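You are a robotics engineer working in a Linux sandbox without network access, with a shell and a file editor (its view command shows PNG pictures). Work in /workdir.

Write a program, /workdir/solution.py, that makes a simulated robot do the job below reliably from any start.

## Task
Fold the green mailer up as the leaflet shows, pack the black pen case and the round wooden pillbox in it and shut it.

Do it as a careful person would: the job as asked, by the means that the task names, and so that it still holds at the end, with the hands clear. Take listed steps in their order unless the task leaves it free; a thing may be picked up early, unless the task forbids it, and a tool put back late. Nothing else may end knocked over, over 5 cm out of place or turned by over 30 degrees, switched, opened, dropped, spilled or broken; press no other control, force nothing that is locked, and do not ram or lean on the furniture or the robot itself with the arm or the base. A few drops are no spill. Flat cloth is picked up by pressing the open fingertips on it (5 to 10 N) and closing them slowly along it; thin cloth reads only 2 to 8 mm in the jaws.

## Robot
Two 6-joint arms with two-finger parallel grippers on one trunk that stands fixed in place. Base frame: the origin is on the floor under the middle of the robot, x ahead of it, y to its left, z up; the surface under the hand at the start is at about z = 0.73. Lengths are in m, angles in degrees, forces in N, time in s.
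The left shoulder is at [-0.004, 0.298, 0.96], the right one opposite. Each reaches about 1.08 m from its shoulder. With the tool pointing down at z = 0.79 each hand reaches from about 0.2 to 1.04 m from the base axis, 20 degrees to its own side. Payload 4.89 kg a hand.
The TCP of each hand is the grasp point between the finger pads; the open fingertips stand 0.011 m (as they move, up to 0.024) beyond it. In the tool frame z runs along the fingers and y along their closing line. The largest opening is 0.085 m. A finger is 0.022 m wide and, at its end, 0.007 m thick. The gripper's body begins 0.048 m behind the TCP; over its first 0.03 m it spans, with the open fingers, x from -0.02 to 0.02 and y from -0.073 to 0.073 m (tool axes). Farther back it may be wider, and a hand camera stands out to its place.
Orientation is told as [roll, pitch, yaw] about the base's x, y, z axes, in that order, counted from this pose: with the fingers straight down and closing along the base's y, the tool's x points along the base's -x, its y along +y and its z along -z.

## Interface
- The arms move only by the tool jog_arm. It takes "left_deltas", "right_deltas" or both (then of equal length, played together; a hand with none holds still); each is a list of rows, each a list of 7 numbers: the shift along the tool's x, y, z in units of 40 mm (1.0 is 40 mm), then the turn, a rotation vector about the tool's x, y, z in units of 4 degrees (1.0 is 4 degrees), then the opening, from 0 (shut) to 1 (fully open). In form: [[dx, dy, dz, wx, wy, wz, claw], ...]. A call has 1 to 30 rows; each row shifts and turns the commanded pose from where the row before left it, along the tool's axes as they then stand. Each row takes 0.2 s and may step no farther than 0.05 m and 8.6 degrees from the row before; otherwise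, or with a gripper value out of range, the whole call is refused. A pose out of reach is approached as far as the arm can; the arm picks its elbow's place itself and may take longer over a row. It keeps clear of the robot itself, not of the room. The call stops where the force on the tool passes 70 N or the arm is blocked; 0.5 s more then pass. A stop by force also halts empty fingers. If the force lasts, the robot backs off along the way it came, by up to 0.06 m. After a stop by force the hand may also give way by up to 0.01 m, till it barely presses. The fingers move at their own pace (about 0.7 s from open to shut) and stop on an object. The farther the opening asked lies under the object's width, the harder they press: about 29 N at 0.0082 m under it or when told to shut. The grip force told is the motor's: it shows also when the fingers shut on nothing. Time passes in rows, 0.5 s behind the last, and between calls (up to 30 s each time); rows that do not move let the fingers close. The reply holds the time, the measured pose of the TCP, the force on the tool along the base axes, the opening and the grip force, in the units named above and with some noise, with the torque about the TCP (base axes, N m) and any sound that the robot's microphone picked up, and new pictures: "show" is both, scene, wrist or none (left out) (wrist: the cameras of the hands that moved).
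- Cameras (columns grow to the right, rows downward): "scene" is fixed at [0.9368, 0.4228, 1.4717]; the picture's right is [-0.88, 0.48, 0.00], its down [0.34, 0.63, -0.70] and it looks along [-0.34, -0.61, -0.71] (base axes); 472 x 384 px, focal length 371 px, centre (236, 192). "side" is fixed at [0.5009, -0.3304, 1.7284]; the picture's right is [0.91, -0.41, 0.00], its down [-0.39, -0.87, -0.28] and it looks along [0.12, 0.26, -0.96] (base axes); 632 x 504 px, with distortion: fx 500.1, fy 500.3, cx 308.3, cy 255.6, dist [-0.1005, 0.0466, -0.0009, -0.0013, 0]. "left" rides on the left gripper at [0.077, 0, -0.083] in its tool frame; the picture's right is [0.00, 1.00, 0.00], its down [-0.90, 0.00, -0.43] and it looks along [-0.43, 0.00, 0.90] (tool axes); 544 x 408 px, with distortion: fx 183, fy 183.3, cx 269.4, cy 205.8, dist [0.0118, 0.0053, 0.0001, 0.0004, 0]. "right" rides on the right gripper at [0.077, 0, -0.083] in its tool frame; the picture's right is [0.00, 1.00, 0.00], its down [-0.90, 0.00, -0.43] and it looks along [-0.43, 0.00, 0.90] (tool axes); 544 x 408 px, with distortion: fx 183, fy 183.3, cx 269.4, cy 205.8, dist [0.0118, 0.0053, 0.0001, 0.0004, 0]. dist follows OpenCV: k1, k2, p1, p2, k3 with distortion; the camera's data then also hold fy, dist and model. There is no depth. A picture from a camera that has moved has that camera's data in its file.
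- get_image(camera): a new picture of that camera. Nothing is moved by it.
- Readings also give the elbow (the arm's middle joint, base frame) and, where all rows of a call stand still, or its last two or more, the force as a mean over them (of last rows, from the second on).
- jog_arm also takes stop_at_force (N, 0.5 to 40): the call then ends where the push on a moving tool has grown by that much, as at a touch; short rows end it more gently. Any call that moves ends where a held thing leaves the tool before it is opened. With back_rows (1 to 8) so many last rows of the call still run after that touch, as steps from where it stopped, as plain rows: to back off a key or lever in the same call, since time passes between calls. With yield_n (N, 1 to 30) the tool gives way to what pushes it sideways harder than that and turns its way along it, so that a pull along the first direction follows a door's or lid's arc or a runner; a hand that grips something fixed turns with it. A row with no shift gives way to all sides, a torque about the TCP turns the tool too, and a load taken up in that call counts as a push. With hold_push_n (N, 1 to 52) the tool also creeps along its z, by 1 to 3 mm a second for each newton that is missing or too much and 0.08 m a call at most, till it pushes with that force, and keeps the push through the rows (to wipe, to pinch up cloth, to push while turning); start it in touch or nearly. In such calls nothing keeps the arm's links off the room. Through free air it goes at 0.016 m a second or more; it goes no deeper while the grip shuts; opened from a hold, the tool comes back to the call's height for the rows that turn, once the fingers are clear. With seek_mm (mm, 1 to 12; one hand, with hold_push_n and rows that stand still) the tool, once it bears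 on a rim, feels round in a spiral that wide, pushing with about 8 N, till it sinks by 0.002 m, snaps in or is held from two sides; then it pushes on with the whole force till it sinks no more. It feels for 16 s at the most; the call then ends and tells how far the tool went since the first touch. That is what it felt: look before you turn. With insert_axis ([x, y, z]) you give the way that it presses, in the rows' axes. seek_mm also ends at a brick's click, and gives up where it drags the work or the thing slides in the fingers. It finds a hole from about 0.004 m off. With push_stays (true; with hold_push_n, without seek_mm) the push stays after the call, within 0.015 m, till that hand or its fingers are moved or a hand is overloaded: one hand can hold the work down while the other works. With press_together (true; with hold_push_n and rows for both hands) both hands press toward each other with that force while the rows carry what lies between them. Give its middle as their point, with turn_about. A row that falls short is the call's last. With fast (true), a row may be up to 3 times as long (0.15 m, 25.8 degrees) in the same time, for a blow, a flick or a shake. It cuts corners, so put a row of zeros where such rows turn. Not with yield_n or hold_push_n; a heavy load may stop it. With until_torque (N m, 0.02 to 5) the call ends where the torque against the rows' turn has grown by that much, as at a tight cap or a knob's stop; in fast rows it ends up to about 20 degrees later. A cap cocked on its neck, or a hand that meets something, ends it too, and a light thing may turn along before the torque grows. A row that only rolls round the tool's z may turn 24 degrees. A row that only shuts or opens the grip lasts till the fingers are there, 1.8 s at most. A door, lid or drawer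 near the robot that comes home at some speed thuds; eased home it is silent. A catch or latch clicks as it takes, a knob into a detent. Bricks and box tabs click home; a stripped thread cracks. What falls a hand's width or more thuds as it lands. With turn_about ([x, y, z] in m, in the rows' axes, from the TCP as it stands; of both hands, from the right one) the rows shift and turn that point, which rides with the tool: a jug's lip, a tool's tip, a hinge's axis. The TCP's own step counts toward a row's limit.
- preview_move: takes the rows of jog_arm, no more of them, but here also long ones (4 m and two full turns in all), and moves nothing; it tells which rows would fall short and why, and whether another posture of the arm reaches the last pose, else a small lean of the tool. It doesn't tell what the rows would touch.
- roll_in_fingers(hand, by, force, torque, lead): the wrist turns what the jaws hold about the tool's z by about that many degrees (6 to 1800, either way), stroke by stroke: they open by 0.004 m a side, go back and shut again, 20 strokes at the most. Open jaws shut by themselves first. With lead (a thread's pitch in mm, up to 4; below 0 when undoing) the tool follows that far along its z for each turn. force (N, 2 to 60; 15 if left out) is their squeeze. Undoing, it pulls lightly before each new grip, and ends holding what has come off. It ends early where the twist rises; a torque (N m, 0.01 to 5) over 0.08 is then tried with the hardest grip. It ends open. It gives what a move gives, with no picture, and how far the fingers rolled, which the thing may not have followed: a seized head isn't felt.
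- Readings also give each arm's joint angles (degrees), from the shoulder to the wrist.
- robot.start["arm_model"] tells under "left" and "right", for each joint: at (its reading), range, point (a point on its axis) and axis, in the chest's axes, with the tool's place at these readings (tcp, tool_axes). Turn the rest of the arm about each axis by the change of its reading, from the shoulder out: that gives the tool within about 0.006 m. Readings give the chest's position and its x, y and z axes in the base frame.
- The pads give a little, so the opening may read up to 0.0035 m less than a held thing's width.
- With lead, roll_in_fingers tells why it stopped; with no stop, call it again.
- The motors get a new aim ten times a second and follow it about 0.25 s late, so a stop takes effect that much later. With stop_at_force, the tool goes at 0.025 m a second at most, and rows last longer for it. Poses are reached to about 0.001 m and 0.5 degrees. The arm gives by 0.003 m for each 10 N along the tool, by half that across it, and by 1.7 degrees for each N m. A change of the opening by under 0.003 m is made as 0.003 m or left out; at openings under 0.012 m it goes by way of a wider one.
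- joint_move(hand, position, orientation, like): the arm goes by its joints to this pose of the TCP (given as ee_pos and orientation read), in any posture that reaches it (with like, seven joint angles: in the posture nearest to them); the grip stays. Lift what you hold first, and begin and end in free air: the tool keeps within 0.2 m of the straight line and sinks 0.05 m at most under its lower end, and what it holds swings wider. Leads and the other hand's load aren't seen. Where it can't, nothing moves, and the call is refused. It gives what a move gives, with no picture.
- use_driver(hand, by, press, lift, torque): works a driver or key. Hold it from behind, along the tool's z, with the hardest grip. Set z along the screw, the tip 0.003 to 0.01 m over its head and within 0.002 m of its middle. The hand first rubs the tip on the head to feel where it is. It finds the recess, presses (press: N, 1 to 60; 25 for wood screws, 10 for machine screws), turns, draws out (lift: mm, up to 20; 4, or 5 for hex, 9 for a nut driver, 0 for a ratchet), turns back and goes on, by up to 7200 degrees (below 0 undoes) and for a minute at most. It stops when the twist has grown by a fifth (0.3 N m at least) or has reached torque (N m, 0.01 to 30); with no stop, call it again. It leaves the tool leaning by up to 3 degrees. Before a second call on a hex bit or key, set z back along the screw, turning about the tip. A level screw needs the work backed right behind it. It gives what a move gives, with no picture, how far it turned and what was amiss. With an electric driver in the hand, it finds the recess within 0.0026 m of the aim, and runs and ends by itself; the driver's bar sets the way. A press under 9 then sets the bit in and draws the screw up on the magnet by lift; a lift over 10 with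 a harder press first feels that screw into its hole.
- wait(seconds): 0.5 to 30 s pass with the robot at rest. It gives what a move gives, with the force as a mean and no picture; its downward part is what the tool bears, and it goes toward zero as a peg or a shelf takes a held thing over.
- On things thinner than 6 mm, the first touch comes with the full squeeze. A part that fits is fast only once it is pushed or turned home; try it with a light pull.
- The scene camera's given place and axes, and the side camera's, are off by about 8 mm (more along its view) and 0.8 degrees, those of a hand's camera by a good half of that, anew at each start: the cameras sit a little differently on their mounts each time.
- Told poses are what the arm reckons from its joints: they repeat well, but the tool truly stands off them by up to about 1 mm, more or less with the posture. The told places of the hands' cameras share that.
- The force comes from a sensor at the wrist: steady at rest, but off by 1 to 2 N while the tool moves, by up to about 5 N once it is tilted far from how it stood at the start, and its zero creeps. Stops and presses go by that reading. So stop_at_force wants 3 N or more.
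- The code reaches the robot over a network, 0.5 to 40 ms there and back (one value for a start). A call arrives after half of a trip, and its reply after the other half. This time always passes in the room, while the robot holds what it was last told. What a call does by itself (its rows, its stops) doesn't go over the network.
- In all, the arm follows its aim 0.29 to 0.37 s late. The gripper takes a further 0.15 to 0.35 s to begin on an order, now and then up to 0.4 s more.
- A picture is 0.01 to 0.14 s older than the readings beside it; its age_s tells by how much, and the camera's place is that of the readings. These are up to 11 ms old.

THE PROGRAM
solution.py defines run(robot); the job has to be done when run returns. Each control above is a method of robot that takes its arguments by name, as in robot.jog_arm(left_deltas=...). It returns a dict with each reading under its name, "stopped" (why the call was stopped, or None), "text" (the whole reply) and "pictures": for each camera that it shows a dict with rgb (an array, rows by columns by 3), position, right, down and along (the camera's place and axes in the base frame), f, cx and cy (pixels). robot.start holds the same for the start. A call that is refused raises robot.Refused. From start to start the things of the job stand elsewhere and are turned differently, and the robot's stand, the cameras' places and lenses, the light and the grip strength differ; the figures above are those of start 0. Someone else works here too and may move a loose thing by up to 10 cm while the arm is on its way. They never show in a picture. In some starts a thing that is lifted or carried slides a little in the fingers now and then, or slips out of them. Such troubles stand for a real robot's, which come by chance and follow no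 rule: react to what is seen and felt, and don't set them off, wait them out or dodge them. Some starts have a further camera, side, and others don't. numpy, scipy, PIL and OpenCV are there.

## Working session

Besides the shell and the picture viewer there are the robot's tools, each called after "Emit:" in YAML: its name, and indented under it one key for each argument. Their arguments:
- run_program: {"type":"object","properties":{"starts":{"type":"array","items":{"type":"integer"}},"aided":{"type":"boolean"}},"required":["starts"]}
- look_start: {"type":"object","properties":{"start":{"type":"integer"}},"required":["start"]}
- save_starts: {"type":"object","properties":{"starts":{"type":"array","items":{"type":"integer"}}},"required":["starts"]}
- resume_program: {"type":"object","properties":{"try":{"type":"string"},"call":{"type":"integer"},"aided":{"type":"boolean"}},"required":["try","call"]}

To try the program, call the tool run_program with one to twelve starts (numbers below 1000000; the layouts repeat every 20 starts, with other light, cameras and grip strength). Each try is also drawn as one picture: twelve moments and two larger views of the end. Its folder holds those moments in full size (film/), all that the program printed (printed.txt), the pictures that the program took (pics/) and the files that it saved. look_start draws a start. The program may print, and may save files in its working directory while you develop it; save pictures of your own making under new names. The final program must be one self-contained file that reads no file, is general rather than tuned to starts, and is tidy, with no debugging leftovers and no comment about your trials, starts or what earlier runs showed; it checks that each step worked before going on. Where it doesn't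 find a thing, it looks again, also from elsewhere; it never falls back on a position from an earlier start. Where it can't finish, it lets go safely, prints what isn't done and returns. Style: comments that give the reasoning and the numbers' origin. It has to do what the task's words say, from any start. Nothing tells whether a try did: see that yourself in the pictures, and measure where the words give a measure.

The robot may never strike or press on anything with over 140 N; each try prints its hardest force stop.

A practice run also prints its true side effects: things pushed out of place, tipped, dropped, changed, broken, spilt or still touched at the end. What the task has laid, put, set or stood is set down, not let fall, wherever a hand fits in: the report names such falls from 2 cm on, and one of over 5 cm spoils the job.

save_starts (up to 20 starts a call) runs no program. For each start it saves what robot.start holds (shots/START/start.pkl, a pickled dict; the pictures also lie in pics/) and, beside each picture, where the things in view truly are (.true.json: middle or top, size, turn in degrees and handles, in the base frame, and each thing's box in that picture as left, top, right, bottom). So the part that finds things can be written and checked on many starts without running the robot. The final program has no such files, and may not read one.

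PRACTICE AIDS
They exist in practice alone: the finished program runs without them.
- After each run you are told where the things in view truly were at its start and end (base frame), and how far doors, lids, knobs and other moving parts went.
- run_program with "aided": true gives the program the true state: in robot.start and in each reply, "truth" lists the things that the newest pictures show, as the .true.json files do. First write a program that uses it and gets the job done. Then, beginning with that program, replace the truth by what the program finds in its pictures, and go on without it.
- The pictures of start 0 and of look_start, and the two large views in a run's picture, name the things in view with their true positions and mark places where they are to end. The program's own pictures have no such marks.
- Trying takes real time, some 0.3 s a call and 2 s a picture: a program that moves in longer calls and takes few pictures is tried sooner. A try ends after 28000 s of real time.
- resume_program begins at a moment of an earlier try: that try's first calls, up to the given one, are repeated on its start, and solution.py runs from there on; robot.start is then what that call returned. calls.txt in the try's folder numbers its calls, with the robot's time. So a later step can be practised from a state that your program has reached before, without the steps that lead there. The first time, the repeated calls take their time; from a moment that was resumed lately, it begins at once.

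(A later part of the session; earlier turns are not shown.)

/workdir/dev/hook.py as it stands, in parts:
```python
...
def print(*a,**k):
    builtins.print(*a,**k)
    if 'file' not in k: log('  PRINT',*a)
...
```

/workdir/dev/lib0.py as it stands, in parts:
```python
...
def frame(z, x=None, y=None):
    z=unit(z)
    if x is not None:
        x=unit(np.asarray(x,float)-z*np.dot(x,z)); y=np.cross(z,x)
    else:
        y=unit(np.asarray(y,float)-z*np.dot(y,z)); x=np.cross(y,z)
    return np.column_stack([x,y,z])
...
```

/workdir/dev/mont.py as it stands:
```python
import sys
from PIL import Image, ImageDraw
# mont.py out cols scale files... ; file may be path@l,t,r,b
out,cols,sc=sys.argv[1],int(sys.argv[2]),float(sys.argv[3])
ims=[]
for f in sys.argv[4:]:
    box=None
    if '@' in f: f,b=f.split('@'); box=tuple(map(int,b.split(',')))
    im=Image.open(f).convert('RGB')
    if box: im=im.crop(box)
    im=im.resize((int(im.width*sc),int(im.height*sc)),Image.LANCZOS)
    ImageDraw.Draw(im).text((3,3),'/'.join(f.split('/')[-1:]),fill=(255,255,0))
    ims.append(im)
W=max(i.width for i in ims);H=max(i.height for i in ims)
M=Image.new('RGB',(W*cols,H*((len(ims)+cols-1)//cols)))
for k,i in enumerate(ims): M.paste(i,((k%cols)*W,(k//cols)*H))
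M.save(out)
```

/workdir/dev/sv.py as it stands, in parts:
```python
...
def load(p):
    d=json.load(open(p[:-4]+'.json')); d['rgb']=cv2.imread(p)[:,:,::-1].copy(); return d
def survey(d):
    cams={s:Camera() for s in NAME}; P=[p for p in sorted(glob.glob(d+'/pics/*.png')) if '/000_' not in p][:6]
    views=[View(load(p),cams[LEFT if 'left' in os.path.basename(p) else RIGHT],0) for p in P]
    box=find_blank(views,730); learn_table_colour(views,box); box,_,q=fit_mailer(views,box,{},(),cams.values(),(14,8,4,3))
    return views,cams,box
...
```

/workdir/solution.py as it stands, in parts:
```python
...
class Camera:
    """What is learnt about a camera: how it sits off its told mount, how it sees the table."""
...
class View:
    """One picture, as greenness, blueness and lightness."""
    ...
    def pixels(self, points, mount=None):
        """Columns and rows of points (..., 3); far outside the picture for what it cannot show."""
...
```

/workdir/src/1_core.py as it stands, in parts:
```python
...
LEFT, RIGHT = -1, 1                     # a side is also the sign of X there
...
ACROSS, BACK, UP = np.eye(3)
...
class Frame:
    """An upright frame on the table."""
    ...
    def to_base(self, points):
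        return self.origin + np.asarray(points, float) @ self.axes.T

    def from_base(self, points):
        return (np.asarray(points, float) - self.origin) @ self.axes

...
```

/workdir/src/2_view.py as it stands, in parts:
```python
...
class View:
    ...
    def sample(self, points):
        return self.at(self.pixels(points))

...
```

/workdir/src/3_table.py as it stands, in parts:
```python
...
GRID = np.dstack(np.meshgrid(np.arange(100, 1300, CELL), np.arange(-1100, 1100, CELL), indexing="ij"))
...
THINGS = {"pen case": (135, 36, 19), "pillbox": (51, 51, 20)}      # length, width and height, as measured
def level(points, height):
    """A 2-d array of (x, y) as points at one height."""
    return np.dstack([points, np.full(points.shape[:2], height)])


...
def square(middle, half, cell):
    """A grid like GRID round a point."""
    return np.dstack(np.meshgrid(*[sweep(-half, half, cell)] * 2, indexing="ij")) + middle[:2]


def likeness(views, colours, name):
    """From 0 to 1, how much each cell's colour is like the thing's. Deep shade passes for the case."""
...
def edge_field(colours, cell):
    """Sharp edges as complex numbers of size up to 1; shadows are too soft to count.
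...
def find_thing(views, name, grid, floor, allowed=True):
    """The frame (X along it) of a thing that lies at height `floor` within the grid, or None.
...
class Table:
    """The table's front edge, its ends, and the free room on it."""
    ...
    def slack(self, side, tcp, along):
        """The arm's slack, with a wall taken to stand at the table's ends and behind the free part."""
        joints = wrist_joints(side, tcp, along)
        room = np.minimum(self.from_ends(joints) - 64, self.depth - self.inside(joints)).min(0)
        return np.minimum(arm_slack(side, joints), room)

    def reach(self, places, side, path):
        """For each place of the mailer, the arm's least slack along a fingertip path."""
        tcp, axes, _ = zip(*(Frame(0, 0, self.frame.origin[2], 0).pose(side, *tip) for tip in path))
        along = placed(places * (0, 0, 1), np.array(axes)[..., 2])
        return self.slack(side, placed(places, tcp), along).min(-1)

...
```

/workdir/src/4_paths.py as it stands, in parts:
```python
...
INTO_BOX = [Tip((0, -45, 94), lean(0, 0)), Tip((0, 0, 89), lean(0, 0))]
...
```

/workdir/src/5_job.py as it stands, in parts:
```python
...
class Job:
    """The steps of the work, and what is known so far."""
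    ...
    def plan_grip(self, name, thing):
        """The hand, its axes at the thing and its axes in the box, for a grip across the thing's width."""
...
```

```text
truly, parts that move: green mailer left front ear turns from 90 (shut) to 0 (open) degrees: -0 at the start, -19 to 164.9 on the way, 89.5 at the end; green mailer left inner wall turns from 90 (shut) to 0 (open) degrees: 0 at the start, 0 to 123.1 on the way, 85.9 at the end; green mailer left wall top turns from 90 (shut) to 0 (open) degrees: 0 at the start, -0.2 to 94.9 on the way, 93.5 at the end; green mailer left outer wall turns from 90 (shut) to 0 (open) degrees: -0 at the start, -0.4 to 90.5 on the way, 89.6 at the end; green mailer right inner wall turns from 90 (shut) to 0 (open) degrees: 0 at the start, 0 to 116.3 on the way, 86.3 at the end; green mailer right front ear turns from 90 (shut) to 0 (open) degrees: -0 at the start, -19 to 165.7 on the way, 89.5 at the end; green mailer front wall turns from 90 (shut) to 0 (open) degrees: 0 at the start, 0 to 144.9 on the way, 89.2 at the end; green mailer right wall top turns from 90 (shut) to 0 (open) degrees: 0 at the start, 0 to 98.9 on the way, 93 at the end
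The mailer is folded, packed and shut.

start 304: the program ran to its end; ended at 646 s after 349 calls; force stops 0; side effects: none; picture: runs/057_start304/film.png
truly, at the start (base frame, m): green mailer middle [0.569, -0.199, 0.731], turned -63.0 degrees; black pen case middle [0.813, -0.378, 0.739], turned 23.0 degrees; green mailer inside top [0.573, -0.197, 0.733], turned -63.0 degrees; round wooden pillbox middle [0.555, -0.476, 0.74], turned -19.0 degrees; green mailer left inner wall middle [0.481, -0.022, 0.731], turned to 0.0 degrees (shut 90.0, open 0.0); green mailer left wall top middle [0.497, -0.054, 0.731], turned to 0.0 degrees (shut 90.0, open 0.0); green mailer left outer wall middle [0.513, -0.086, 0.731], turned to -0.0 degrees (shut 90.0, open 0.0); green mailer left front ear middle [0.439, -0.135, 0.731], turned to -0.0 degrees (shut 90.0, open 0.0); green mailer left back ear middle [0.596, -0.057, 0.731], turned to 0.0 degrees (shut 90.0, open 0.0); green mailer right front ear middle [0.542, -0.341, 0.731], turned to -0.0 degrees (shut 90.0, open 0.0); green mailer front wall middle [0.49, -0.238, 0.731], turned to 0.0 degrees (shut 90.0, open 0.0); green mailer left lid wing middle [0.68, -0.025, 0.731], turned to 0.0 degrees (shut 90.0, open 0.0); green mailer back wall middle [0.649, -0.159, 0.731], turned to -0.0 degrees (shut 90.0, open 0.0); green mailer right outer wall middle [0.625, -0.311, 0.731], turned to -0.0 degrees (shut 90.0, open 0.0); green mailer right wall top middle [0.641, -0.344, 0.731], turned to 0.0 degrees (shut 90.0, open 0.0); green mailer right inner wall middle [0.657, -0.375, 0.731], turned to 0.0 degrees (shut 90.0, open 0.0)
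truly, at the end (base frame, m): green mailer middle [0.547, -0.054, 0.731], turned -92.0 degrees; black pen case middle [0.584, -0.055, 0.742], turned 88.0 degrees; green mailer inside top [0.551, -0.054, 0.733], turned -92.0 degrees; round wooden pillbox middle [0.531, -0.054, 0.743], turned 24.0 degrees; green mailer right wall top middle [0.544, -0.144, 0.796], turned to 94.3 degrees (shut 90.0, open 0.0); green mailer left wall top middle [0.55, 0.036, 0.796], turned to 93.1 degrees (shut 90.0, open 0.0); green mailer right back ear middle [0.575, -0.145, 0.762], turned to 89.5 degrees (shut 90.0, open 0.0); green mailer left back ear middle [0.581, 0.035, 0.762], turned to 89.5 degrees (shut 90.0, open 0.0); green mailer right lid wing middle [0.546, -0.137, 0.77], turned to 89.1 degrees (shut 90.0, open 0.0); green mailer left lid wing middle [0.551, 0.028, 0.77], turned to 89.1 degrees (shut 90.0, open 0.0); green mailer right outer wall middle [0.544, -0.148, 0.764], turned to 89.6 degrees (shut 90.0, open 0.0); green mailer left outer wall middle [0.55, 0.039, 0.764], turned to 89.6 degrees (shut 90.0, open 0.0); green mailer right inner wall middle [0.544, -0.141, 0.764], turned to 85.0 degrees (shut 90.0, open 0.0); green mailer left inner wall middle [0.55, 0.032, 0.764], turned to 86.2 degrees (shut 90.0, open 0.0); green mailer left front ear middle [0.518, 0.037, 0.763], turned to 89.6 degrees (shut 90.0, open 0.0); green mailer right front ear middle [0.512, -0.143, 0.763], turned to 89.5 degrees (shut 90.0, open 0.0)
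truly, parts that move: green mailer left inner wall turns from 90 (shut) to 0 (open) degrees: 0 at the start, 0 to 122.3 on the way, 86.2 at the end; green mailer left wall top turns from 90 (shut) to 0 (open) degrees: 0 at the start, -0.3 to 94.6 on the way, 93.1 at the end; green mailer left outer wall turns from 90 (shut) to 0 (open) degrees: -0 at the start, -0.1 to 90.6 on the way, 89.6 at the end; green mailer left front ear turns from 90 (shut) to 0 (open) degrees: -0 at the start, -21.6 to 166.9 on the way, 89.6 at the end; green mailer left back ear turns from 90 (shut) to 0 (open) degrees: 0 at the start, -24.5 to 161.2 on the way, 89.5 at the end; green mailer right front ear turns from 90 (shut) to 0 (open) degrees: -0 at the start, -21.6 to 166.6 on the way, 89.5 at the end; green mailer front wall turns from 90 (shut) to 0 (open) degrees: 0 at the start, 0 to 145.8 on the way, 89.2 at the end; green mailer left lid wing turns from 90 (shut) to 0 (open) degrees: 0 at the start, 0 to 158.6 on the way, 89.1 at the end
The mailer is folded, packed and shut.

start 306: the program ran to its end; ended at 604 s after 312 calls; force stops 0; side effects: none; picture: runs/057_start306/film.png
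truly, at the start (base frame, m): green mailer middle [0.54, -0.033, 0.731], turned -73.0 degrees; black pen case middle [0.713, -0.317, 0.739], turned 153.0 degrees; green mailer inside top [0.544, -0.031, 0.733], turned -73.0 degrees; round wooden pillbox middle [0.552, -0.315, 0.74], turned -179.0 degrees; green mailer left back ear middle [0.591, 0.103, 0.731], turned to 0.0 degrees (shut 90.0, open 0.0); green mailer left outer wall middle [0.504, 0.088, 0.731], turned to -0.0 degrees (shut 90.0, open 0.0); green mailer right inner wall middle [0.597, -0.221, 0.731], turned to 0.0 degrees (shut 90.0, open 0.0); green mailer back wall middle [0.626, -0.007, 0.731], turned to -0.0 degrees (shut 90.0, open 0.0); green mailer left wall top middle [0.493, 0.122, 0.731], turned to 0.0 degrees (shut 90.0, open 0.0); green mailer left inner wall middle [0.483, 0.156, 0.731], turned to 0.0 degrees (shut 90.0, open 0.0); green mailer left front ear middle [0.423, 0.052, 0.731], turned to -0.0 degrees (shut 90.0, open 0.0); green mailer left lid wing middle [0.678, 0.12, 0.731], turned to 0.0 degrees (shut 90.0, open 0.0); green mailer right wall top middle [0.587, -0.187, 0.731], turned to 0.0 degrees (shut 90.0, open 0.0); green mailer front wall middle [0.455, -0.058, 0.731], turned to 0.0 degrees (shut 90.0, open 0.0); green mailer lid middle [0.709, 0.019, 0.731], turned to -0.0 degrees (shut 90.0, open 0.0); green mailer right front ear middle [0.49, -0.168, 0.731], turned to -0.0 degrees (shut 90.0, open 0.0)
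truly, at the end (base frame, m): green mailer middle [0.488, -0.018, 0.731], turned -88.0 degrees; black pen case middle [0.525, -0.018, 0.742], turned -88.0 degrees; green mailer inside top [0.492, -0.018, 0.733], turned -88.0 degrees; round wooden pillbox middle [0.471, -0.018, 0.743], turned -147.0 degrees; green mailer right wall top middle [0.491, -0.108, 0.796], turned to 93.6 degrees (shut 90.0, open 0.0); green mailer left wall top middle [0.486, 0.072, 0.797], turned to 89.4 degrees (shut 90.0, open 0.0); green mailer right back ear middle [0.522, -0.107, 0.762], turned to 89.5 degrees (shut 90.0, open 0.0); green mailer left back ear middle [0.517, 0.073, 0.762], turned to 89.5 degrees (shut 90.0, open 0.0); green mailer right lid wing middle [0.492, -0.101, 0.77], turned to 89.1 degrees (shut 90.0, open 0.0); green mailer left lid wing middle [0.487, 0.064, 0.77], turned to 89.1 degrees (shut 90.0, open 0.0); green mailer right outer wall middle [0.491, -0.112, 0.764], turned to 89.6 degrees (shut 90.0, open 0.0); green mailer left outer wall middle [0.486, 0.075, 0.764], turned to 89.6 degrees (shut 90.0, open 0.0); green mailer right inner wall middle [0.491, -0.105, 0.764], turned to 85.7 degrees (shut 90.0, open 0.0); green mailer left inner wall middle [0.486, 0.068, 0.765], turned to 90.0 degrees (shut 90.0, open 0.0); green mailer right front ear middle [0.459, -0.109, 0.763], turned to 89.5 degrees (shut 90.0, open 0.0); green mailer left front ear middle [0.454, 0.071, 0.763], turned to 89.5 degrees (shut 90.0, open 0.0)
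truly, parts that move: green mailer left back ear turns from 90 (shut) to 0 (open) degrees: 0 at the start, -20.2 to 161.5 on the way, 89.5 at the end; green mailer left outer wall turns from 90 (shut) to 0 (open) degrees: -0 at the start, -0.4 to 90.5 on the way, 89.6 at the end; green mailer right inner wall turns from 90 (shut) to 0 (open) degrees: 0 at the start, 0 to 111 on the way, 85.7 at the end; green mailer back wall turns from 90 (shut) to 0 (open) degrees: -0 at the start, -0 to 145 on the way, 91.2 at the end; green mailer left wall top turns from 90 (shut) to 0 (open) degrees: 0 at the start, -0.3 to 90.2 on the way, 89.4 at the end; green mailer left inner wall turns from 90 (shut) to 0 (open) degrees: 0 at the start, 0 to 122.8 on the way, 90 at the end; green mailer left front ear turns from 90 (shut) to 0 (open) degrees: -0 at the start, -22.8 to 166.4 on the way, 89.5 at the end; green mailer left lid wing turns from 90 (shut) to 0 (open) degrees: 0 at the start, 0 to 160.3 on the way, 89.1 at the end
The mailer is folded, packed and shut.

start 307: the program ran to its end; ended at 652 s after 350 calls; force stops 0; side effects: none; picture: runs/057_start307/film.png
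truly, at the start (base frame, m): green mailer middle [0.674, -0.064, 0.731], turned -65.0 degrees; black pen case middle [0.768, -0.421, 0.739], turned 27.0 degrees; green mailer inside top [0.678, -0.063, 0.733], turned -65.0 degrees; round wooden pillbox middle [0.585, -0.366, 0.74], turned 27.0 degrees; green mailer left front ear middle [0.546, 0.003, 0.731], turned to -0.0 degrees (shut 90.0, open 0.0); green mailer left outer wall middle [0.621, 0.05, 0.731], turned to -0.0 degrees (shut 90.0, open 0.0); green mailer left wall top middle [0.606, 0.083, 0.731], turned to 0.0 degrees (shut 90.0, open 0.0); green mailer left inner wall middle [0.591, 0.115, 0.731], turned to 0.0 degrees (shut 90.0, open 0.0); green mailer front wall middle [0.593, -0.101, 0.731], turned to 0.0 degrees (shut 90.0, open 0.0); green mailer left back ear middle [0.705, 0.077, 0.731], turned to 0.0 degrees (shut 90.0, open 0.0); green mailer back wall middle [0.755, -0.027, 0.731], turned to -0.0 degrees (shut 90.0, open 0.0); green mailer left lid wing middle [0.79, 0.106, 0.731], turned to 0.0 degrees (shut 90.0, open 0.0); green mailer right front ear middle [0.643, -0.205, 0.731], turned to -0.0 degrees (shut 90.0, open 0.0); green mailer right outer wall middle [0.727, -0.179, 0.731], turned to -0.0 degrees (shut 90.0, open 0.0); green mailer lid middle [0.834, 0.01, 0.731], turned to -0.0 degrees (shut 90.0, open 0.0); green mailer right back ear middle [0.802, -0.132, 0.731], turned to 0.0 degrees (shut 90.0, open 0.0)
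truly, at the end (base frame, m): green mailer middle [0.593, 0.018, 0.731], turned -76.0 degrees; black pen case middle [0.628, 0.029, 0.742], turned 104.0 degrees; green mailer inside top [0.597, 0.019, 0.733], turned -76.0 degrees; round wooden pillbox middle [0.576, 0.015, 0.743], turned 56.0 degrees; green mailer left wall top middle [0.571, 0.106, 0.797], turned to 89.2 degrees (shut 90.0, open 0.0); green mailer right wall top middle [0.615, -0.069, 0.796], turned to 93.5 degrees (shut 90.0, open 0.0); green mailer right back ear middle [0.645, -0.062, 0.762], turned to 89.5 degrees (shut 90.0, open 0.0); green mailer left back ear middle [0.601, 0.113, 0.762], turned to 89.5 degrees (shut 90.0, open 0.0); green mailer right lid wing middle [0.614, -0.061, 0.77], turned to 89.1 degrees (shut 90.0, open 0.0); green mailer left lid wing middle [0.574, 0.098, 0.77], turned to 89.4 degrees (shut 90.0, open 0.0); green mailer left outer wall middle [0.57, 0.109, 0.764], turned to 89.6 degrees (shut 90.0, open 0.0); green mailer right outer wall middle [0.616, -0.072, 0.764], turned to 89.6 degrees (shut 90.0, open 0.0); green mailer left inner wall middle [0.572, 0.102, 0.765], turned to 90.2 degrees (shut 90.0, open 0.0); green mailer right inner wall middle [0.614, -0.066, 0.764], turned to 85.9 degrees (shut 90.0, open 0.0); green mailer left front ear middle [0.54, 0.098, 0.763], turned to 89.5 degrees (shut 90.0, open 0.0); green mailer right front ear middle [0.584, -0.077, 0.763], turned to 89.5 degrees (shut 90.0, open 0.0)
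truly, parts that move: green mailer left front ear turns from 90 (shut) to 0 (open) degrees: -0 at the start, -19.2 to 165.1 on the way, 89.5 at the end; green mailer left outer wall turns from 90 (shut) to 0 (open) degrees: -0 at the start, -0.5 to 90.6 on the way, 89.6 at the end; green mailer left wall top turns from 90 (shut) to 0 (open) degrees: 0 at the start, -0.3 to 89.4 on the way, 89.2 at the end; green mailer left inner wall turns from 90 (shut) to 0 (open) degrees: 0 at the start, 0 to 122.5 on the way, 90.2 at the end; green mailer front wall turns from 90 (shut) to 0 (open) degrees: 0 at the start, 0 to 144.9 on the way, 89.2 at the end; green mailer left back ear turns from 90 (shut) to 0 (open) degrees: 0 at the start, -21.6 to 161.7 on the way, 89.5 at the end; green mailer back wall turns from 90 (shut) to 0 (open) degrees: -0 at the start, -0 to 145.5 on the way, 91.1 at the end; green mailer left lid wing turns from 90 (shut) to 0 (open) degrees: 0 at the start, 0 to 160.2 on the way, 89.4 at the end
The mailer is folded, packed and shut.

start 308: the program ran to its end; ended at 609 s after 310 calls; force stops 0; side effects: none; picture: runs/057_start308/film.png
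truly, at the start (base frame, m): green mailer middle [0.634, 0.042, 0.731], turned -90.0 degrees; black pen case middle [0.559, -0.399, 0.739], turned -18.0 degrees; green mailer inside top [0.638, 0.042, 0.733], turned -90.0 degrees; round wooden pillbox middle [0.591, -0.289, 0.74], turned -89.0 degrees; green mailer left wall top middle [0.634, 0.204, 0.731], turned to 0.0 degrees (shut 90.0, open 0.0); green mailer left outer wall middle [0.634, 0.168, 0.731], turned to -0.0 degrees (shut 90.0, open 0.0); green mailer left inner wall middle [0.634, 0.239, 0.731], turned to 0.0 degrees (shut 90.0, open 0.0); green mailer left front ear middle [0.547, 0.157, 0.731], turned to -0.0 degrees (shut 90.0, open 0.0); green mailer left back ear middle [0.722, 0.157, 0.731], turned to 0.0 degrees (shut 90.0, open 0.0); green mailer front wall middle [0.546, 0.042, 0.731], turned to 0.0 degrees (shut 90.0, open 0.0); green mailer back wall middle [0.724, 0.042, 0.731], turned to -0.0 degrees (shut 90.0, open 0.0); green mailer left lid wing middle [0.811, 0.148, 0.731], turned to 0.0 degrees (shut 90.0, open 0.0); knurled brass nut middle [0.59, 0.395, 0.745], turned -90.0 degrees; steel bush middle [0.645, 0.395, 0.744], turned -90.0 degrees; black spacer middle [0.7, 0.395, 0.747], turned -90.0 degrees; small peg board middle [0.645, 0.42, 0.737], turned -90.0 degrees
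truly, at the end (base frame, m): green mailer middle [0.539, 0.04, 0.731], turned -91.0 degrees; black pen case middle [0.575, 0.039, 0.742], turned 88.0 degrees; green mailer inside top [0.543, 0.04, 0.733], turned -91.0 degrees; round wooden pillbox middle [0.522, 0.041, 0.743], turned -59.0 degrees; green mailer left wall top middle [0.541, 0.13, 0.797], turned to 89.3 degrees (shut 90.0, open 0.0); green mailer right wall top middle [0.537, -0.05, 0.796], turned to 93.1 degrees (shut 90.0, open 0.0); green mailer left back ear middle [0.572, 0.129, 0.762], turned to 89.5 degrees (shut 90.0, open 0.0); green mailer right back ear middle [0.567, -0.051, 0.762], turned to 89.5 degrees (shut 90.0, open 0.0); green mailer left lid wing middle [0.542, 0.122, 0.77], turned to 89.1 degrees (shut 90.0, open 0.0); green mailer right lid wing middle [0.538, -0.042, 0.77], turned to 89.3 degrees (shut 90.0, open 0.0); green mailer left outer wall middle [0.541, 0.133, 0.764], turned to 89.6 degrees (shut 90.0, open 0.0); green mailer right outer wall middle [0.537, -0.054, 0.764], turned to 89.6 degrees (shut 90.0, open 0.0); green mailer left inner wall middle [0.541, 0.126, 0.765], turned to 90.0 degrees (shut 90.0, open 0.0); green mailer right inner wall middle [0.537, -0.047, 0.764], turned to 86.3 degrees (shut 90.0, open 0.0); green mailer left front ear middle [0.509, 0.131, 0.763], turned to 89.5 degrees (shut 90.0, open 0.0); green mailer right front ear middle [0.505, -0.049, 0.763], turned to 89.5 degrees (shut 90.0, open 0.0)
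truly, parts that move: green mailer left wall top turns from 90 (shut) to 0 (open) degrees: 0 at the start, -0.3 to 89.7 on the way, 89.3 at the end; green mailer left outer wall turns from 90 (shut) to 0 (open) degrees: -0 at the start, -0.6 to 90.6 on the way, 89.6 at the end; green mailer left inner wall turns from 90 (shut) to 0 (open) degrees: 0 at the start, 0 to 123.2 on the way, 90 at the end; green mailer left front ear turns from 90 (shut) to 0 (open) degrees: -0 at the start, -21.1 to 167.8 on the way, 89.5 at the end; green mailer left back ear turns from 90 (shut) to 0 (open) degrees: 0 at the start, -18.8 to 161.3 on the way, 89.5 at the end; green mailer front wall turns from 90 (shut) to 0 (open) degrees: 0 at the start, 0 to 145.6 on the way, 89.2 at the end; green mailer back wall turns from 90 (shut) to 0 (open) degrees: -0 at the start, -0 to 144.4 on the way, 91.2 at the end; green mailer left lid wing turns from 90 (shut) to 0 (open) degrees: 0 at the start, 0 to 158.6 on the way, 89.1 at the end
The mailer is folded, packed and shut.

start 309: the program ran to its end; ended at 776 s after 396 calls; force stops 0; side effects: none; picture: runs/057_start309/film.png
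truly, at the start (base frame, m): green mailer middle [0.7, -0.048, 0.731], turned -90.0 degrees; black pen case middle [0.842, -0.389, 0.739], turned -108.0 degrees; green mailer inside top [0.704, -0.048, 0.733], turned -90.0 degrees; round wooden pillbox middle [0.737, -0.339, 0.74], turned -105.0 degrees; green mailer left front ear middle [0.613, 0.067, 0.731], turned to -0.0 degrees (shut 90.0, open 0.0); green mailer front wall middle [0.612, -0.048, 0.731], turned to 0.0 degrees (shut 90.0, open 0.0); green mailer left outer wall middle [0.701, 0.078, 0.731], turned to -0.0 degrees (shut 90.0, open 0.0); green mailer right inner wall middle [0.7, -0.245, 0.731], turned to 0.0 degrees (shut 90.0, open 0.0); green mailer left wall top middle [0.701, 0.114, 0.731], turned to 0.0 degrees (shut 90.0, open 0.0); green mailer left inner wall middle [0.701, 0.149, 0.731], turned to 0.0 degrees (shut 90.0, open 0.0); green mailer right wall top middle [0.7, -0.21, 0.731], turned to 0.0 degrees (shut 90.0, open 0.0); green mailer right front ear middle [0.612, -0.163, 0.731], turned to -0.0 degrees (shut 90.0, open 0.0); green mailer right outer wall middle [0.7, -0.174, 0.731], turned to -0.0 degrees (shut 90.0, open 0.0); green mailer left back ear middle [0.788, 0.067, 0.731], turned to 0.0 degrees (shut 90.0, open 0.0); green mailer back wall middle [0.79, -0.048, 0.731], turned to -0.0 degrees (shut 90.0, open 0.0); green mailer right back ear middle [0.788, -0.163, 0.731], turned to 0.0 degrees (shut 90.0, open 0.0)
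truly, at the end (base frame, m): green mailer middle [0.647, 0.026, 0.731], turned -72.0 degrees; black pen case middle [0.681, 0.038, 0.742], turned -72.0 degrees; green mailer inside top [0.65, 0.027, 0.733], turned -72.0 degrees; round wooden pillbox middle [0.63, 0.022, 0.743], turned -72.0 degrees; green mailer right wall top middle [0.674, -0.06, 0.796], turned to 93.4 degrees (shut 90.0, open 0.0); green mailer left wall top middle [0.619, 0.112, 0.796], turned to 91.5 degrees (shut 90.0, open 0.0); green mailer right back ear middle [0.704, -0.05, 0.762], turned to 89.5 degrees (shut 90.0, open 0.0); green mailer left back ear middle [0.648, 0.121, 0.762], turned to 89.5 degrees (shut 90.0, open 0.0); green mailer right lid wing middle [0.673, -0.052, 0.77], turned to 89.1 degrees (shut 90.0, open 0.0); green mailer right outer wall middle [0.676, -0.063, 0.764], turned to 89.6 degrees (shut 90.0, open 0.0); green mailer left lid wing middle [0.622, 0.105, 0.77], turned to 89.1 degrees (shut 90.0, open 0.0); green mailer left outer wall middle [0.618, 0.115, 0.764], turned to 89.6 degrees (shut 90.0, open 0.0); green mailer right inner wall middle [0.673, -0.056, 0.764], turned to 86.0 degrees (shut 90.0, open 0.0); green mailer left inner wall middle [0.62, 0.108, 0.764], turned to 87.9 degrees (shut 90.0, open 0.0); green mailer right front ear middle [0.644, -0.069, 0.763], turned to 89.5 degrees (shut 90.0, open 0.0); green mailer left front ear middle [0.588, 0.102, 0.763], turned to 89.5 degrees (shut 90.0, open 0.0)
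truly, parts that move: green mailer left front ear turns from 90 (shut) to 0 (open) degrees: -0 at the start, -17.9 to 167.7 on the way, 89.5 at the end; green mailer front wall turns from 90 (shut) to 0 (open) degrees: 0 at the start, 0 to 144.4 on the way, 89.2 at the end; green mailer left outer wall turns from 90 (shut) to 0 (open) degrees: -0 at the start, -0.6 to 90.8 on the way, 89.6 at the end; green mailer right inner wall turns from 90 (shut) to 0 (open) degrees: 0 at the start, 0 to 110.6 on the way, 86 at the end; green mailer left wall top turns from 90 (shut) to 0 (open) degrees: 0 at the start, -0.2 to 91.9 on the way, 91.5 at the end; green mailer left inner wall turns from 90 (shut) to 0 (open) degrees: 0 at the start, 0 to 123.3 on the way, 87.9 at the end; green mailer right wall top turns from 90 (shut) to 0 (open) degrees: 0 at the start, 0 to 98.2 on the way, 93.4 at the end; green mailer right front ear turns from 90 (shut) to 0 (open) degrees: -0 at the start, -17.9 to 166.3 on the way, 89.5 at the end
Trying again: an arm was stopped (out of reach).
The mailer is folded, packed and shut.

start 310: the program ran to its end; ended at 638 s after 336 calls; force stops 0; side effects: none; picture: runs/057_start310/film.png
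truly, at the start (base frame, m): green mailer middle [0.726, -0.144, 0.731], turned 59.0 degrees; black pen case middle [0.769, -0.45, 0.739], turned -36.0 degrees; green mailer inside top [0.723, -0.142, 0.733], turned 59.0 degrees; round wooden pillbox middle [0.594, -0.505, 0.74], turned -62.0 degrees; green mailer lid middle [0.575, -0.053, 0.731], turned to -0.0 degrees (shut 90.0, open 0.0); green mailer tuck flap middle [0.504, -0.009, 0.731], turned to -0.0 degrees (shut 90.0, open 0.0); green mailer right lid wing middle [0.63, 0.038, 0.731], turned to 0.0 degrees (shut 90.0, open 0.0); green mailer back wall middle [0.65, -0.098, 0.731], turned to -0.0 degrees (shut 90.0, open 0.0); green mailer left lid wing middle [0.52, -0.143, 0.731], turned to 0.0 degrees (shut 90.0, open 0.0); green mailer right back ear middle [0.711, 0.0, 0.731], turned to 0.0 degrees (shut 90.0, open 0.0); green mailer left back ear middle [0.592, -0.197, 0.731], turned to 0.0 degrees (shut 90.0, open 0.0); green mailer right outer wall middle [0.791, -0.036, 0.731], turned to -0.0 degrees (shut 90.0, open 0.0); green mailer left outer wall middle [0.661, -0.252, 0.731], turned to -0.0 degrees (shut 90.0, open 0.0); green mailer right wall top middle [0.81, -0.005, 0.731], turned to 0.0 degrees (shut 90.0, open 0.0); green mailer left wall top middle [0.643, -0.282, 0.731], turned to 0.0 degrees (shut 90.0, open 0.0); green mailer right inner wall middle [0.828, 0.025, 0.731], turned to 0.0 degrees (shut 90.0, open 0.0)
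truly, at the end (base frame, m): green mailer middle [0.544, -0.146, 0.731], turned -84.0 degrees; black pen case middle [0.58, -0.141, 0.742], turned -84.0 degrees; green mailer inside top [0.548, -0.146, 0.733], turned -84.0 degrees; round wooden pillbox middle [0.528, -0.148, 0.743], turned -27.0 degrees; green mailer right wall top middle [0.553, -0.236, 0.796], turned to 93.6 degrees (shut 90.0, open 0.0); green mailer left wall top middle [0.536, -0.056, 0.796], turned to 92.8 degrees (shut 90.0, open 0.0); green mailer right back ear middle [0.583, -0.233, 0.762], turned to 89.5 degrees (shut 90.0, open 0.0); green mailer left back ear middle [0.566, -0.054, 0.762], turned to 89.5 degrees (shut 90.0, open 0.0); green mailer right lid wing middle [0.553, -0.228, 0.77], turned to 89.1 degrees (shut 90.0, open 0.0); green mailer left lid wing middle [0.537, -0.064, 0.77], turned to 89.4 degrees (shut 90.0, open 0.0); green mailer right outer wall middle [0.553, -0.239, 0.764], turned to 89.6 degrees (shut 90.0, open 0.0); green mailer left outer wall middle [0.535, -0.053, 0.764], turned to 89.6 degrees (shut 90.0, open 0.0); green mailer right inner wall middle [0.553, -0.232, 0.764], turned to 85.8 degrees (shut 90.0, open 0.0); green mailer left inner wall middle [0.536, -0.06, 0.764], turned to 86.6 degrees (shut 90.0, open 0.0); green mailer right front ear middle [0.521, -0.239, 0.763], turned to 89.5 degrees (shut 90.0, open 0.0); green mailer left front ear middle [0.504, -0.06, 0.763], turned to 89.7 degrees (shut 90.0, open 0.0)
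truly, parts that move: green mailer lid turns from 90 (shut) to 0 (open) degrees: -0 at the start, -39.6 to 91.3 on the way, 91.2 at the end; green mailer tuck flap turns from 90 (shut) to 0 (open) degrees: -0 at the start, -0 to 120.3 on the way, 88.4 at the end; green mailer right lid wing turns from 90 (shut) to 0 (open) degrees: 0 at the start, 0 to 158.6 on the way, 89.1 at the end; green mailer back wall turns from 90 (shut) to 0 (open) degrees: -0 at the start, -0 to 145 on the way, 91.2 at the end; green mailer left lid wing turns from 90 (shut) to 0 (open) degrees: 0 at the start, 0 to 160.1 on the way, 89.4 at the end; green mailer right back ear turns from 90 (shut) to 0 (open) degrees: 0 at the start, -20.2 to 153 on the way, 89.5 at the end; green mailer left back ear turns from 90 (shut) to 0 (open) degrees: 0 at the start, -20.2 to 162 on the way, 89.5 at the end; green mailer right outer wall turns from 90 (shut) to 0 (open) degrees: -0 at the start, -0 to 90.4 on the way, 89.6 at the end
The mailer is folded, packed and shut.

start 311: the program ran to its end; ended at 612 s after 322 calls; force stops 0; side effects: none; picture: runs/057_start311/film.png
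truly, at the start (base frame, m): green mailer middle [0.597, -0.074, 0.731], turned -65.0 degrees; black pen case middle [0.828, -0.278, 0.739], turned 99.0 degrees; green mailer inside top [0.601, -0.073, 0.733], turned -65.0 degrees; round wooden pillbox middle [0.58, -0.359, 0.74], turned 144.0 degrees; green mailer left back ear middle [0.628, 0.067, 0.731], turned to 0.0 degrees (shut 90.0, open 0.0); green mailer left wall top middle [0.528, 0.072, 0.731], turned to 0.0 degrees (shut 90.0, open 0.0); green mailer left outer wall middle [0.544, 0.04, 0.731], turned to -0.0 degrees (shut 90.0, open 0.0); green mailer left lid wing middle [0.712, 0.097, 0.731], turned to 0.0 degrees (shut 90.0, open 0.0); green mailer left inner wall middle [0.513, 0.104, 0.731], turned to 0.0 degrees (shut 90.0, open 0.0); green mailer back wall middle [0.678, -0.036, 0.731], turned to -0.0 degrees (shut 90.0, open 0.0); green mailer lid middle [0.757, 0.001, 0.731], turned to -0.0 degrees (shut 90.0, open 0.0); green mailer left front ear middle [0.469, -0.007, 0.731], turned to -0.0 degrees (shut 90.0, open 0.0); knurled brass nut middle [0.59, 0.295, 0.745], turned -90.0 degrees; steel bush middle [0.645, 0.295, 0.744], turned -90.0 degrees; black spacer middle [0.7, 0.295, 0.747], turned -90.0 degrees; small peg board middle [0.645, 0.32, 0.737], turned -90.0 degrees
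truly, at the end (base frame, m): green mailer middle [0.54, -0.059, 0.731], turned -89.0 degrees; black pen case middle [0.576, -0.056, 0.742], turned 91.0 degrees; green mailer inside top [0.544, -0.059, 0.733], turned -89.0 degrees; round wooden pillbox middle [0.523, -0.059, 0.743], turned 175.0 degrees; green mailer left wall top middle [0.538, 0.031, 0.797], turned to 88.8 degrees (shut 90.0, open 0.0); green mailer right wall top middle [0.542, -0.15, 0.796], turned to 93.6 degrees (shut 90.0, open 0.0); green mailer right back ear middle [0.573, -0.149, 0.762], turned to 89.5 degrees (shut 90.0, open 0.0); green mailer left back ear middle [0.569, 0.031, 0.762], turned to 89.5 degrees (shut 90.0, open 0.0); green mailer right lid wing middle [0.543, -0.142, 0.77], turned to 89.1 degrees (shut 90.0, open 0.0); green mailer left lid wing middle [0.539, 0.023, 0.77], turned to 89.1 degrees (shut 90.0, open 0.0); green mailer right outer wall middle [0.542, -0.153, 0.764], turned to 89.6 degrees (shut 90.0, open 0.0); green mailer left outer wall middle [0.538, 0.034, 0.764], turned to 89.6 degrees (shut 90.0, open 0.0); green mailer left inner wall middle [0.538, 0.027, 0.765], turned to 90.6 degrees (shut 90.0, open 0.0); green mailer right inner wall middle [0.542, -0.146, 0.764], turned to 85.8 degrees (shut 90.0, open 0.0); green mailer left front ear middle [0.506, 0.03, 0.763], turned to 89.6 degrees (shut 90.0, open 0.0); green mailer right front ear middle [0.511, -0.15, 0.763], turned to 89.5 degrees (shut 90.0, open 0.0)
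truly, parts that move: green mailer left back ear turns from 90 (shut) to 0 (open) degrees: 0 at the start, -21.6 to 161.9 on the way, 89.5 at the end; green mailer left wall top turns from 90 (shut) to 0 (open) degrees: 0 at the start, -0.3 to 89.2 on the way, 88.8 at the end; green mailer left outer wall turns from 90 (shut) to 0 (open) degrees: -0 at the start, -0.2 to 90.5 on the way, 89.6 at the end; green mailer left lid wing turns from 90 (shut) to 0 (open) degrees: 0 at the start, 0 to 158.9 on the way, 89.1 at the end; green mailer left inner wall turns from 90 (shut) to 0 (open) degrees: 0 at the start, 0 to 122.9 on the way, 90.6 at the end; green mailer back wall turns from 90 (shut) to 0 (open) degrees: -0 at the start, -0 to 145.5 on the way, 91.2 at the end; green mailer lid turns from 90 (shut) to 0 (open) degrees: -0 at the start, -37.3 to 91.3 on the way, 91.2 at the end; green mailer left front ear turns from 90 (shut) to 0 (open) degrees: -0 at the start, -19.7 to 165.9 on the way, 89.6 at the end
The mailer is folded, packed and shut.
```

```bash
cd /workdir && python - <<'E'
import glob,json,cv2,numpy as np,re
exec(open('solution.py').read())
ends={301:(545,-64),302:(594,39),303:(637,6),304:(547,-54),306:(488,-18),307:(593,18),308:(539,40),309:(647,26),310:(544,-146),311:(540,-59)}
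T=[]
for s,c in ends.items():
    p=sorted(glob.glob(f'runs/057_start{s}/pics/*_right.png'))[-1]; d=json.load(open(p[:-4]+'.json')); im=cv2.imread(p); d['rgb']=im[:,:,::-1].copy()
    u,v=View(d,Camera()).pixels(np.array([*c,780.])).astype(int); im=cv2.copyMakeBorder(im,100,100,100,100,0)
    t=cv2.resize(im[v+25:v+175,u+10:u+190],None,fx=1.5,fy=1.5,interpolation=cv2.INTER_CUBIC); cv2.putText(t,str(s),(4,16),0,0.6,(0,255,255),2); T.append(t)
cv2.imwrite('/tmp/m.png',np.vstack([np.hstack(T[:5]),np.hstack(T[5:])]))
E
for s in 309 307; do echo $s; grep get_image runs/057_start$s/calls.txt | awk '{printf "%s@%.0f ",$1,$2}'; echo; done
```

```text
309
3@4 4@4 7@7 8@7 11@11 12@11 15@22 16@22 22@32 23@32 29@40 30@40 33@44 34@44 40@52 41@52 45@57 57@83 58@84 77@153 78@153 84@164 91@175 92@175 98@184 109@213 110@213 116@223 127@252 128@252 134@261 159@321 160@321 166@331 173@341 174@341 180@350 201@397 202@397 208@406 218@428 219@428 225@436 235@458 236@458 242@467 255@496 256@496 261@504 265@513 266@513 271@527 275@537 276@537 281@551 285@560 286@560 290@571 291@571 296@585 301@600 302@600 307@607 311@617 312@617 317@629 329@661 330@661 334@667 341@680 349@695 350@695 354@700 361@712 373@734 374@734 378@740 385@750 395@776 396@776 
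307
3@5 4@5 7@9 8@9 11@13 12@13 15@24 16@24 22@34 23@34 29@43 30@43 33@47 34@47 40@55 41@55 44@59 45@59 51@66 52@66 56@72 68@99 69@99 88@169 89@169 95@180 102@190 103@190 109@199 120@229 121@229 127@238 138@267 139@267 145@276 169@332 170@332 176@342 183@353 184@353 190@361 211@409 212@409 218@418 228@439 229@439 235@448 245@469 246@469 252@478 265@505 266@505 271@511 283@538 284@538 288@544 295@557 303@571 304@571 308@577 315@589 327@610 328@610 332@616 339@627 349@652 350@652 
```

View /tmp/m.png

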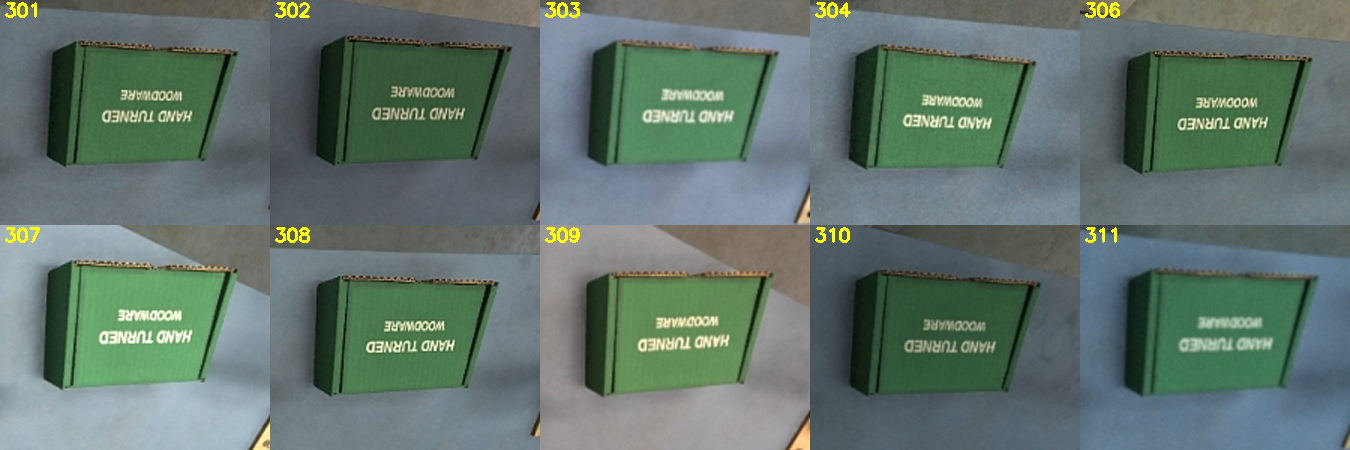

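```bash
cd /workdir && sed -n '256,318p' runs/057_start309/calls.txt | awk '{printf "%s:%s:%s ",$1,$2,substr($4,1,1)}'; echo; cat > /tmp/p9.py <<'E'
import sys; sys.argv=['x']
exec(open('/workdir/dev/sv.py').read().split("if __name__")[0])
d='/workdir/runs/057_start309'; views,cams,box=survey(d)
job=Job.__new__(Job); job.table=T=Table(views,box); print(T.frame.place,T.ends,T.depth)
print({n:find_thing(views,n,GRID,730,T.top).place for n in THINGS})
pen=Frame(842,-389,730,72)
for pl in ((676,-1,-75),(670,0,-75),(660,10,-72),(647,26,-72)):
    job.box=Frame(*pl[:2],730,pl[2])
    for yaw in (71,72,73.5):
        pen=Frame(842,-389,730,yaw); side,axes,stowed=job.plan_grip('pen case',pen)
        print(pl,yaw,side,'z',100*axes[:,2],'stow',100*stowed[:,2],'thing',T.slack(side,pen.origin+np.outer((30,150),UP),axes[:,2]),'box',round(float(T.slack(side,job.box.to_base((0,0,120)),stowed[:,2]))),'into',round(float(T.reach(job.box.place,side,INTO_BOX))))
E
python /tmp/p9.py; ls runs/057_start309/pics/*.png | sed 's/.*\///' | tail -32 | tr '\n' ' '
```

```text
256:495.7:g 257:497.1:j 258:498.1:j 259:502.6:j 260:503.6:w 261:503.7:g 262:508.4:j 263:511.9:j 264:512.9:w 265:512.9:g 266:513.0:g 267:519.9:j 268:522.0:j 269:526.1:j 270:527.1:w 271:527.2:g 272:532.6:j 273:536.1:j 274:537.1:w 275:537.2:g 276:537.2:g 277:544.1:j 278:545.8:j 279:549.8:j 280:550.9:w 281:550.9:g 282:555.5:j 283:559.2:j 284:560.2:w 285:560.2:g 286:560.3:g 287:567.4:j 288:569.9:j 289:570.9:w 290:571.0:g 291:571.0:g 292:579.0:j 293:580.8:j 294:583.9:j 295:584.9:w 296:584.9:g 297:591.5:j 298:593.8:j 299:598.5:j 300:599.5:w 301:599.5:g 302:599.6:g 303:600.8:j 304:601.8:j 305:606.3:j 306:607.3:w 307:607.3:g 308:612.0:j 309:615.5:j 310:616.5:w 311:616.6:g 312:616.6:g 313:623.7:j 314:625.0:j 315:628.0:j 316:629.0:w 317:629.1:g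 318:637.6:j 
[545.    0.8 -89.9] [-879.1  585.2] 466.89382768508733
{'pen case': array([ 840., -388.,   72.]), 'pillbox': array([ 736., -336.,    0.])}
(676, -1, -75) 71 1 z [   0.    0. -100.] stow [   0.    0. -100.] thing [18.3 18.3] box 168 into 170
(676, -1, -75) 72 1 z [   0.    0. -100.] stow [   0.    0. -100.] thing [18.3 18.3] box 168 into 170
(676, -1, -75) 73.5 1 z [   0.    0. -100.] stow [   0.    0. -100.] thing [18.3 18.3] box 168 into 170
(670, 0, -75) 71 1 z [   0.    0. -100.] stow [   0.    0. -100.] thing [18.3 18.3] box 173 into 174
(670, 0, -75) 72 1 z [   0.    0. -100.] stow [   0.    0. -100.] thing [18.3 18.3] box 173 into 174
(670, 0, -75) 73.5 1 z [   0.    0. -100.] stow [   0.    0. -100.] thing [18.3 18.3] box 173 into 174
(660, 10, -72) 71 1 z [   0.    0. -100.] stow [   0.    0. -100.] thing [18.3 18.3] box 175 into 176
(660, 10, -72) 72 1 z [   0.    0. -100.] stow [   0.    0. -100.] thing [18.3 18.3] box 175 into 176
(660, 10, -72) 73.5 1 z [   0.    0. -100.] stow [   0.    0. -100.] thing [18.3 18.3] box 175 into 176
(647, 26, -72) 71 1 z [   0.    0. -100.] stow [   0.    0. -100.] thing [18.3 18.3] box 176 into 177
(647, 26, -72) 72 1 z [   0.    0. -100.] stow [   0.    0. -100.] thing [18.3 18.3] box 176 into 177
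(647, 26, -72) 73.5 1 z [   0.    0. -100.] stow [   0.    0. -100.] thing [18.3 18.3] box 176 into 177
302_right.png 306_left.png 307_right.png 313_right.png 317_left.png 318_right.png 324_right.png 328_left.png 329_right.png 333_left.png 334_right.png 340_right.png 345_left.png 346_right.png 351_right.png 356_left.png 357_right.png 362_right.png 375_left.png 376_right.png 380_right.png 388_right.png 396_left.png 397_right.png 401_right.png 408_right.png 421_left.png 422_right.png 426_right.png 433_left.png 444_left.png 445_right.png 
```

```bash
cd /workdir && python dev/mont.py /tmp/m.png 4 0.62 runs/057_start309/pics/{302_right,307_right,313_right,318_right,324_right,334_right,340_right,351_right}.png; python - <<'E'
import json
for n in '302 307 313 324 340 351 362'.split():
    d=json.load(open(f'/workdir/runs/057_start309/pics/{n}_right.json')); print(n,[round(x,3) for x in d['position']],[round(x,2) for x in d['along']])
E
```

```text
302 [0.843, -0.309, 0.983] [-0.13, -0.41, -0.9]
307 [0.633, -0.164, 1.118] [0.43, -0.0, -0.9]
313 [0.844, -0.309, 0.983] [-0.13, -0.41, -0.9]
324 [0.844, -0.309, 0.983] [-0.13, -0.41, -0.9]
340 [0.832, -0.401, 0.982] [0.14, 0.41, -0.9]
351 [0.845, -0.307, 0.981] [-0.13, -0.41, -0.9]
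362 [0.835, -0.397, 0.98] [0.17, 0.41, -0.9]
```

View /tmp/m.png

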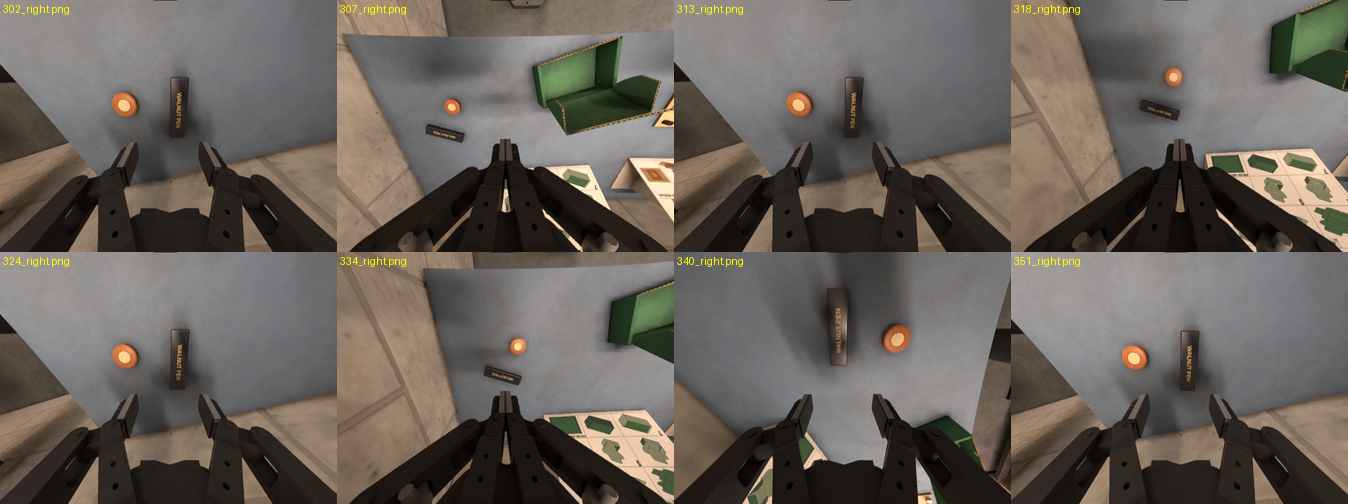

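```bash
cd /workdir && cat dev/t9.py | head -40; cat > /tmp/p9.py <<'E'
import sys; sys.argv=['x']
exec(open('/workdir/dev/sv.py').read().split("if __name__")[0])
d='/workdir/runs/057_start309'; views,cams,box=survey(d); print(cams[RIGHT].table,cams[RIGHT].mount)
ims=[]
for n in (302,340):
    v=View(load(f'{d}/pics/{n}_right.png'),cams[RIGHT],66); pen=Frame(842,-389,730,72); grid=square(pen.origin,100,1.5)
    col=np.array([v.sample(level(grid,749))]); like=likeness([v],col,'pen case'); e=edge_field(col,grid[1,0,0]-grid[0,0,0])
    Q=pen.from_base(level(grid,730)); top=(abs(Q[...,0])<64)&(abs(Q[...,1])<14); ring=(abs(Q[...,0])<80)&(abs(abs(Q[...,1])-32)<6)
    print(n,find_thing([v],'pen case',square(pen.origin,180,1.5),730),'like',like[top].mean(),'top-table',np.round(100*(np.nanmedian(col[0][top],0)-cams[RIGHT].table)),'ring-table',np.round(100*(np.nanmedian(col[0][ring],0)-cams[RIGHT].table)),'nan',np.isnan(col[0][top][:,0]).mean())
    rgb=cv2.remap(v.picture['rgb'][:,:,::-1].copy(),np.float32(v.pixels(level(grid,749))),None,1)
    ims+=[rgb,np.dstack([np.uint8(255*like)]*3),np.dstack([np.uint8(255*abs(e))]*3)]
cv2.imwrite('/tmp/m.png',cv2.resize(np.hstack(ims),None,fx=1.6,fy=1.6))
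E
python /tmp/p9.py
```

```text
exec(open('/workdir/dev/ds.py').read())
src=open('/workdir/src/3_table.py').read(); src=src[src.index('def find_thing'):src.index('class Table')]
exec(src.replace('best = 0.','best = 0.0*0.').replace('        if score.max() > best[0]:','        ALL.append(score)\n        if score.max() > best[0]:'))
out={}
for tag,kind,name,views,grid,floor,allowed,T in dataset():
    if tag=='046_start120' and kind=='box' or sys.argv[1:] and not any(a in tag for a in sys.argv[1:]): continue
    ALL=[]; F=find_thing(views,name,grid,floor,allowed); S=np.max(ALL,0); r=np.linalg.norm(grid-T[:2],axis=-1)
    out.setdefault((name,kind),[]).append(f'{tag[-3:]}:{(S*(r<25)).max():.2f}/{(S*(r>45)).max():.2f} e{np.linalg.norm(F.origin[:2]-T[:2]):.0f},{abs(wrap(2*(F.yaw-T[2])))/2*(name!="pillbox"):.0f}')
for k,v in out.items(): print(k,' '.join(v))
[-0. -0.  5.] [-0.6  3.3 -1.7 -0.  -0.1  0.1]
302 None like 0.9029003783102144 top-table [ -1. -21. -92.] ring-table [  0.  -1. -35.] nan 0.09709962168978563
340 <__main__.Frame object at 0x7f8abd14c9f0> like 1.0 top-table [ -1. -23. -61.] ring-table [  0.  -3. -63.] nan 0.0
```

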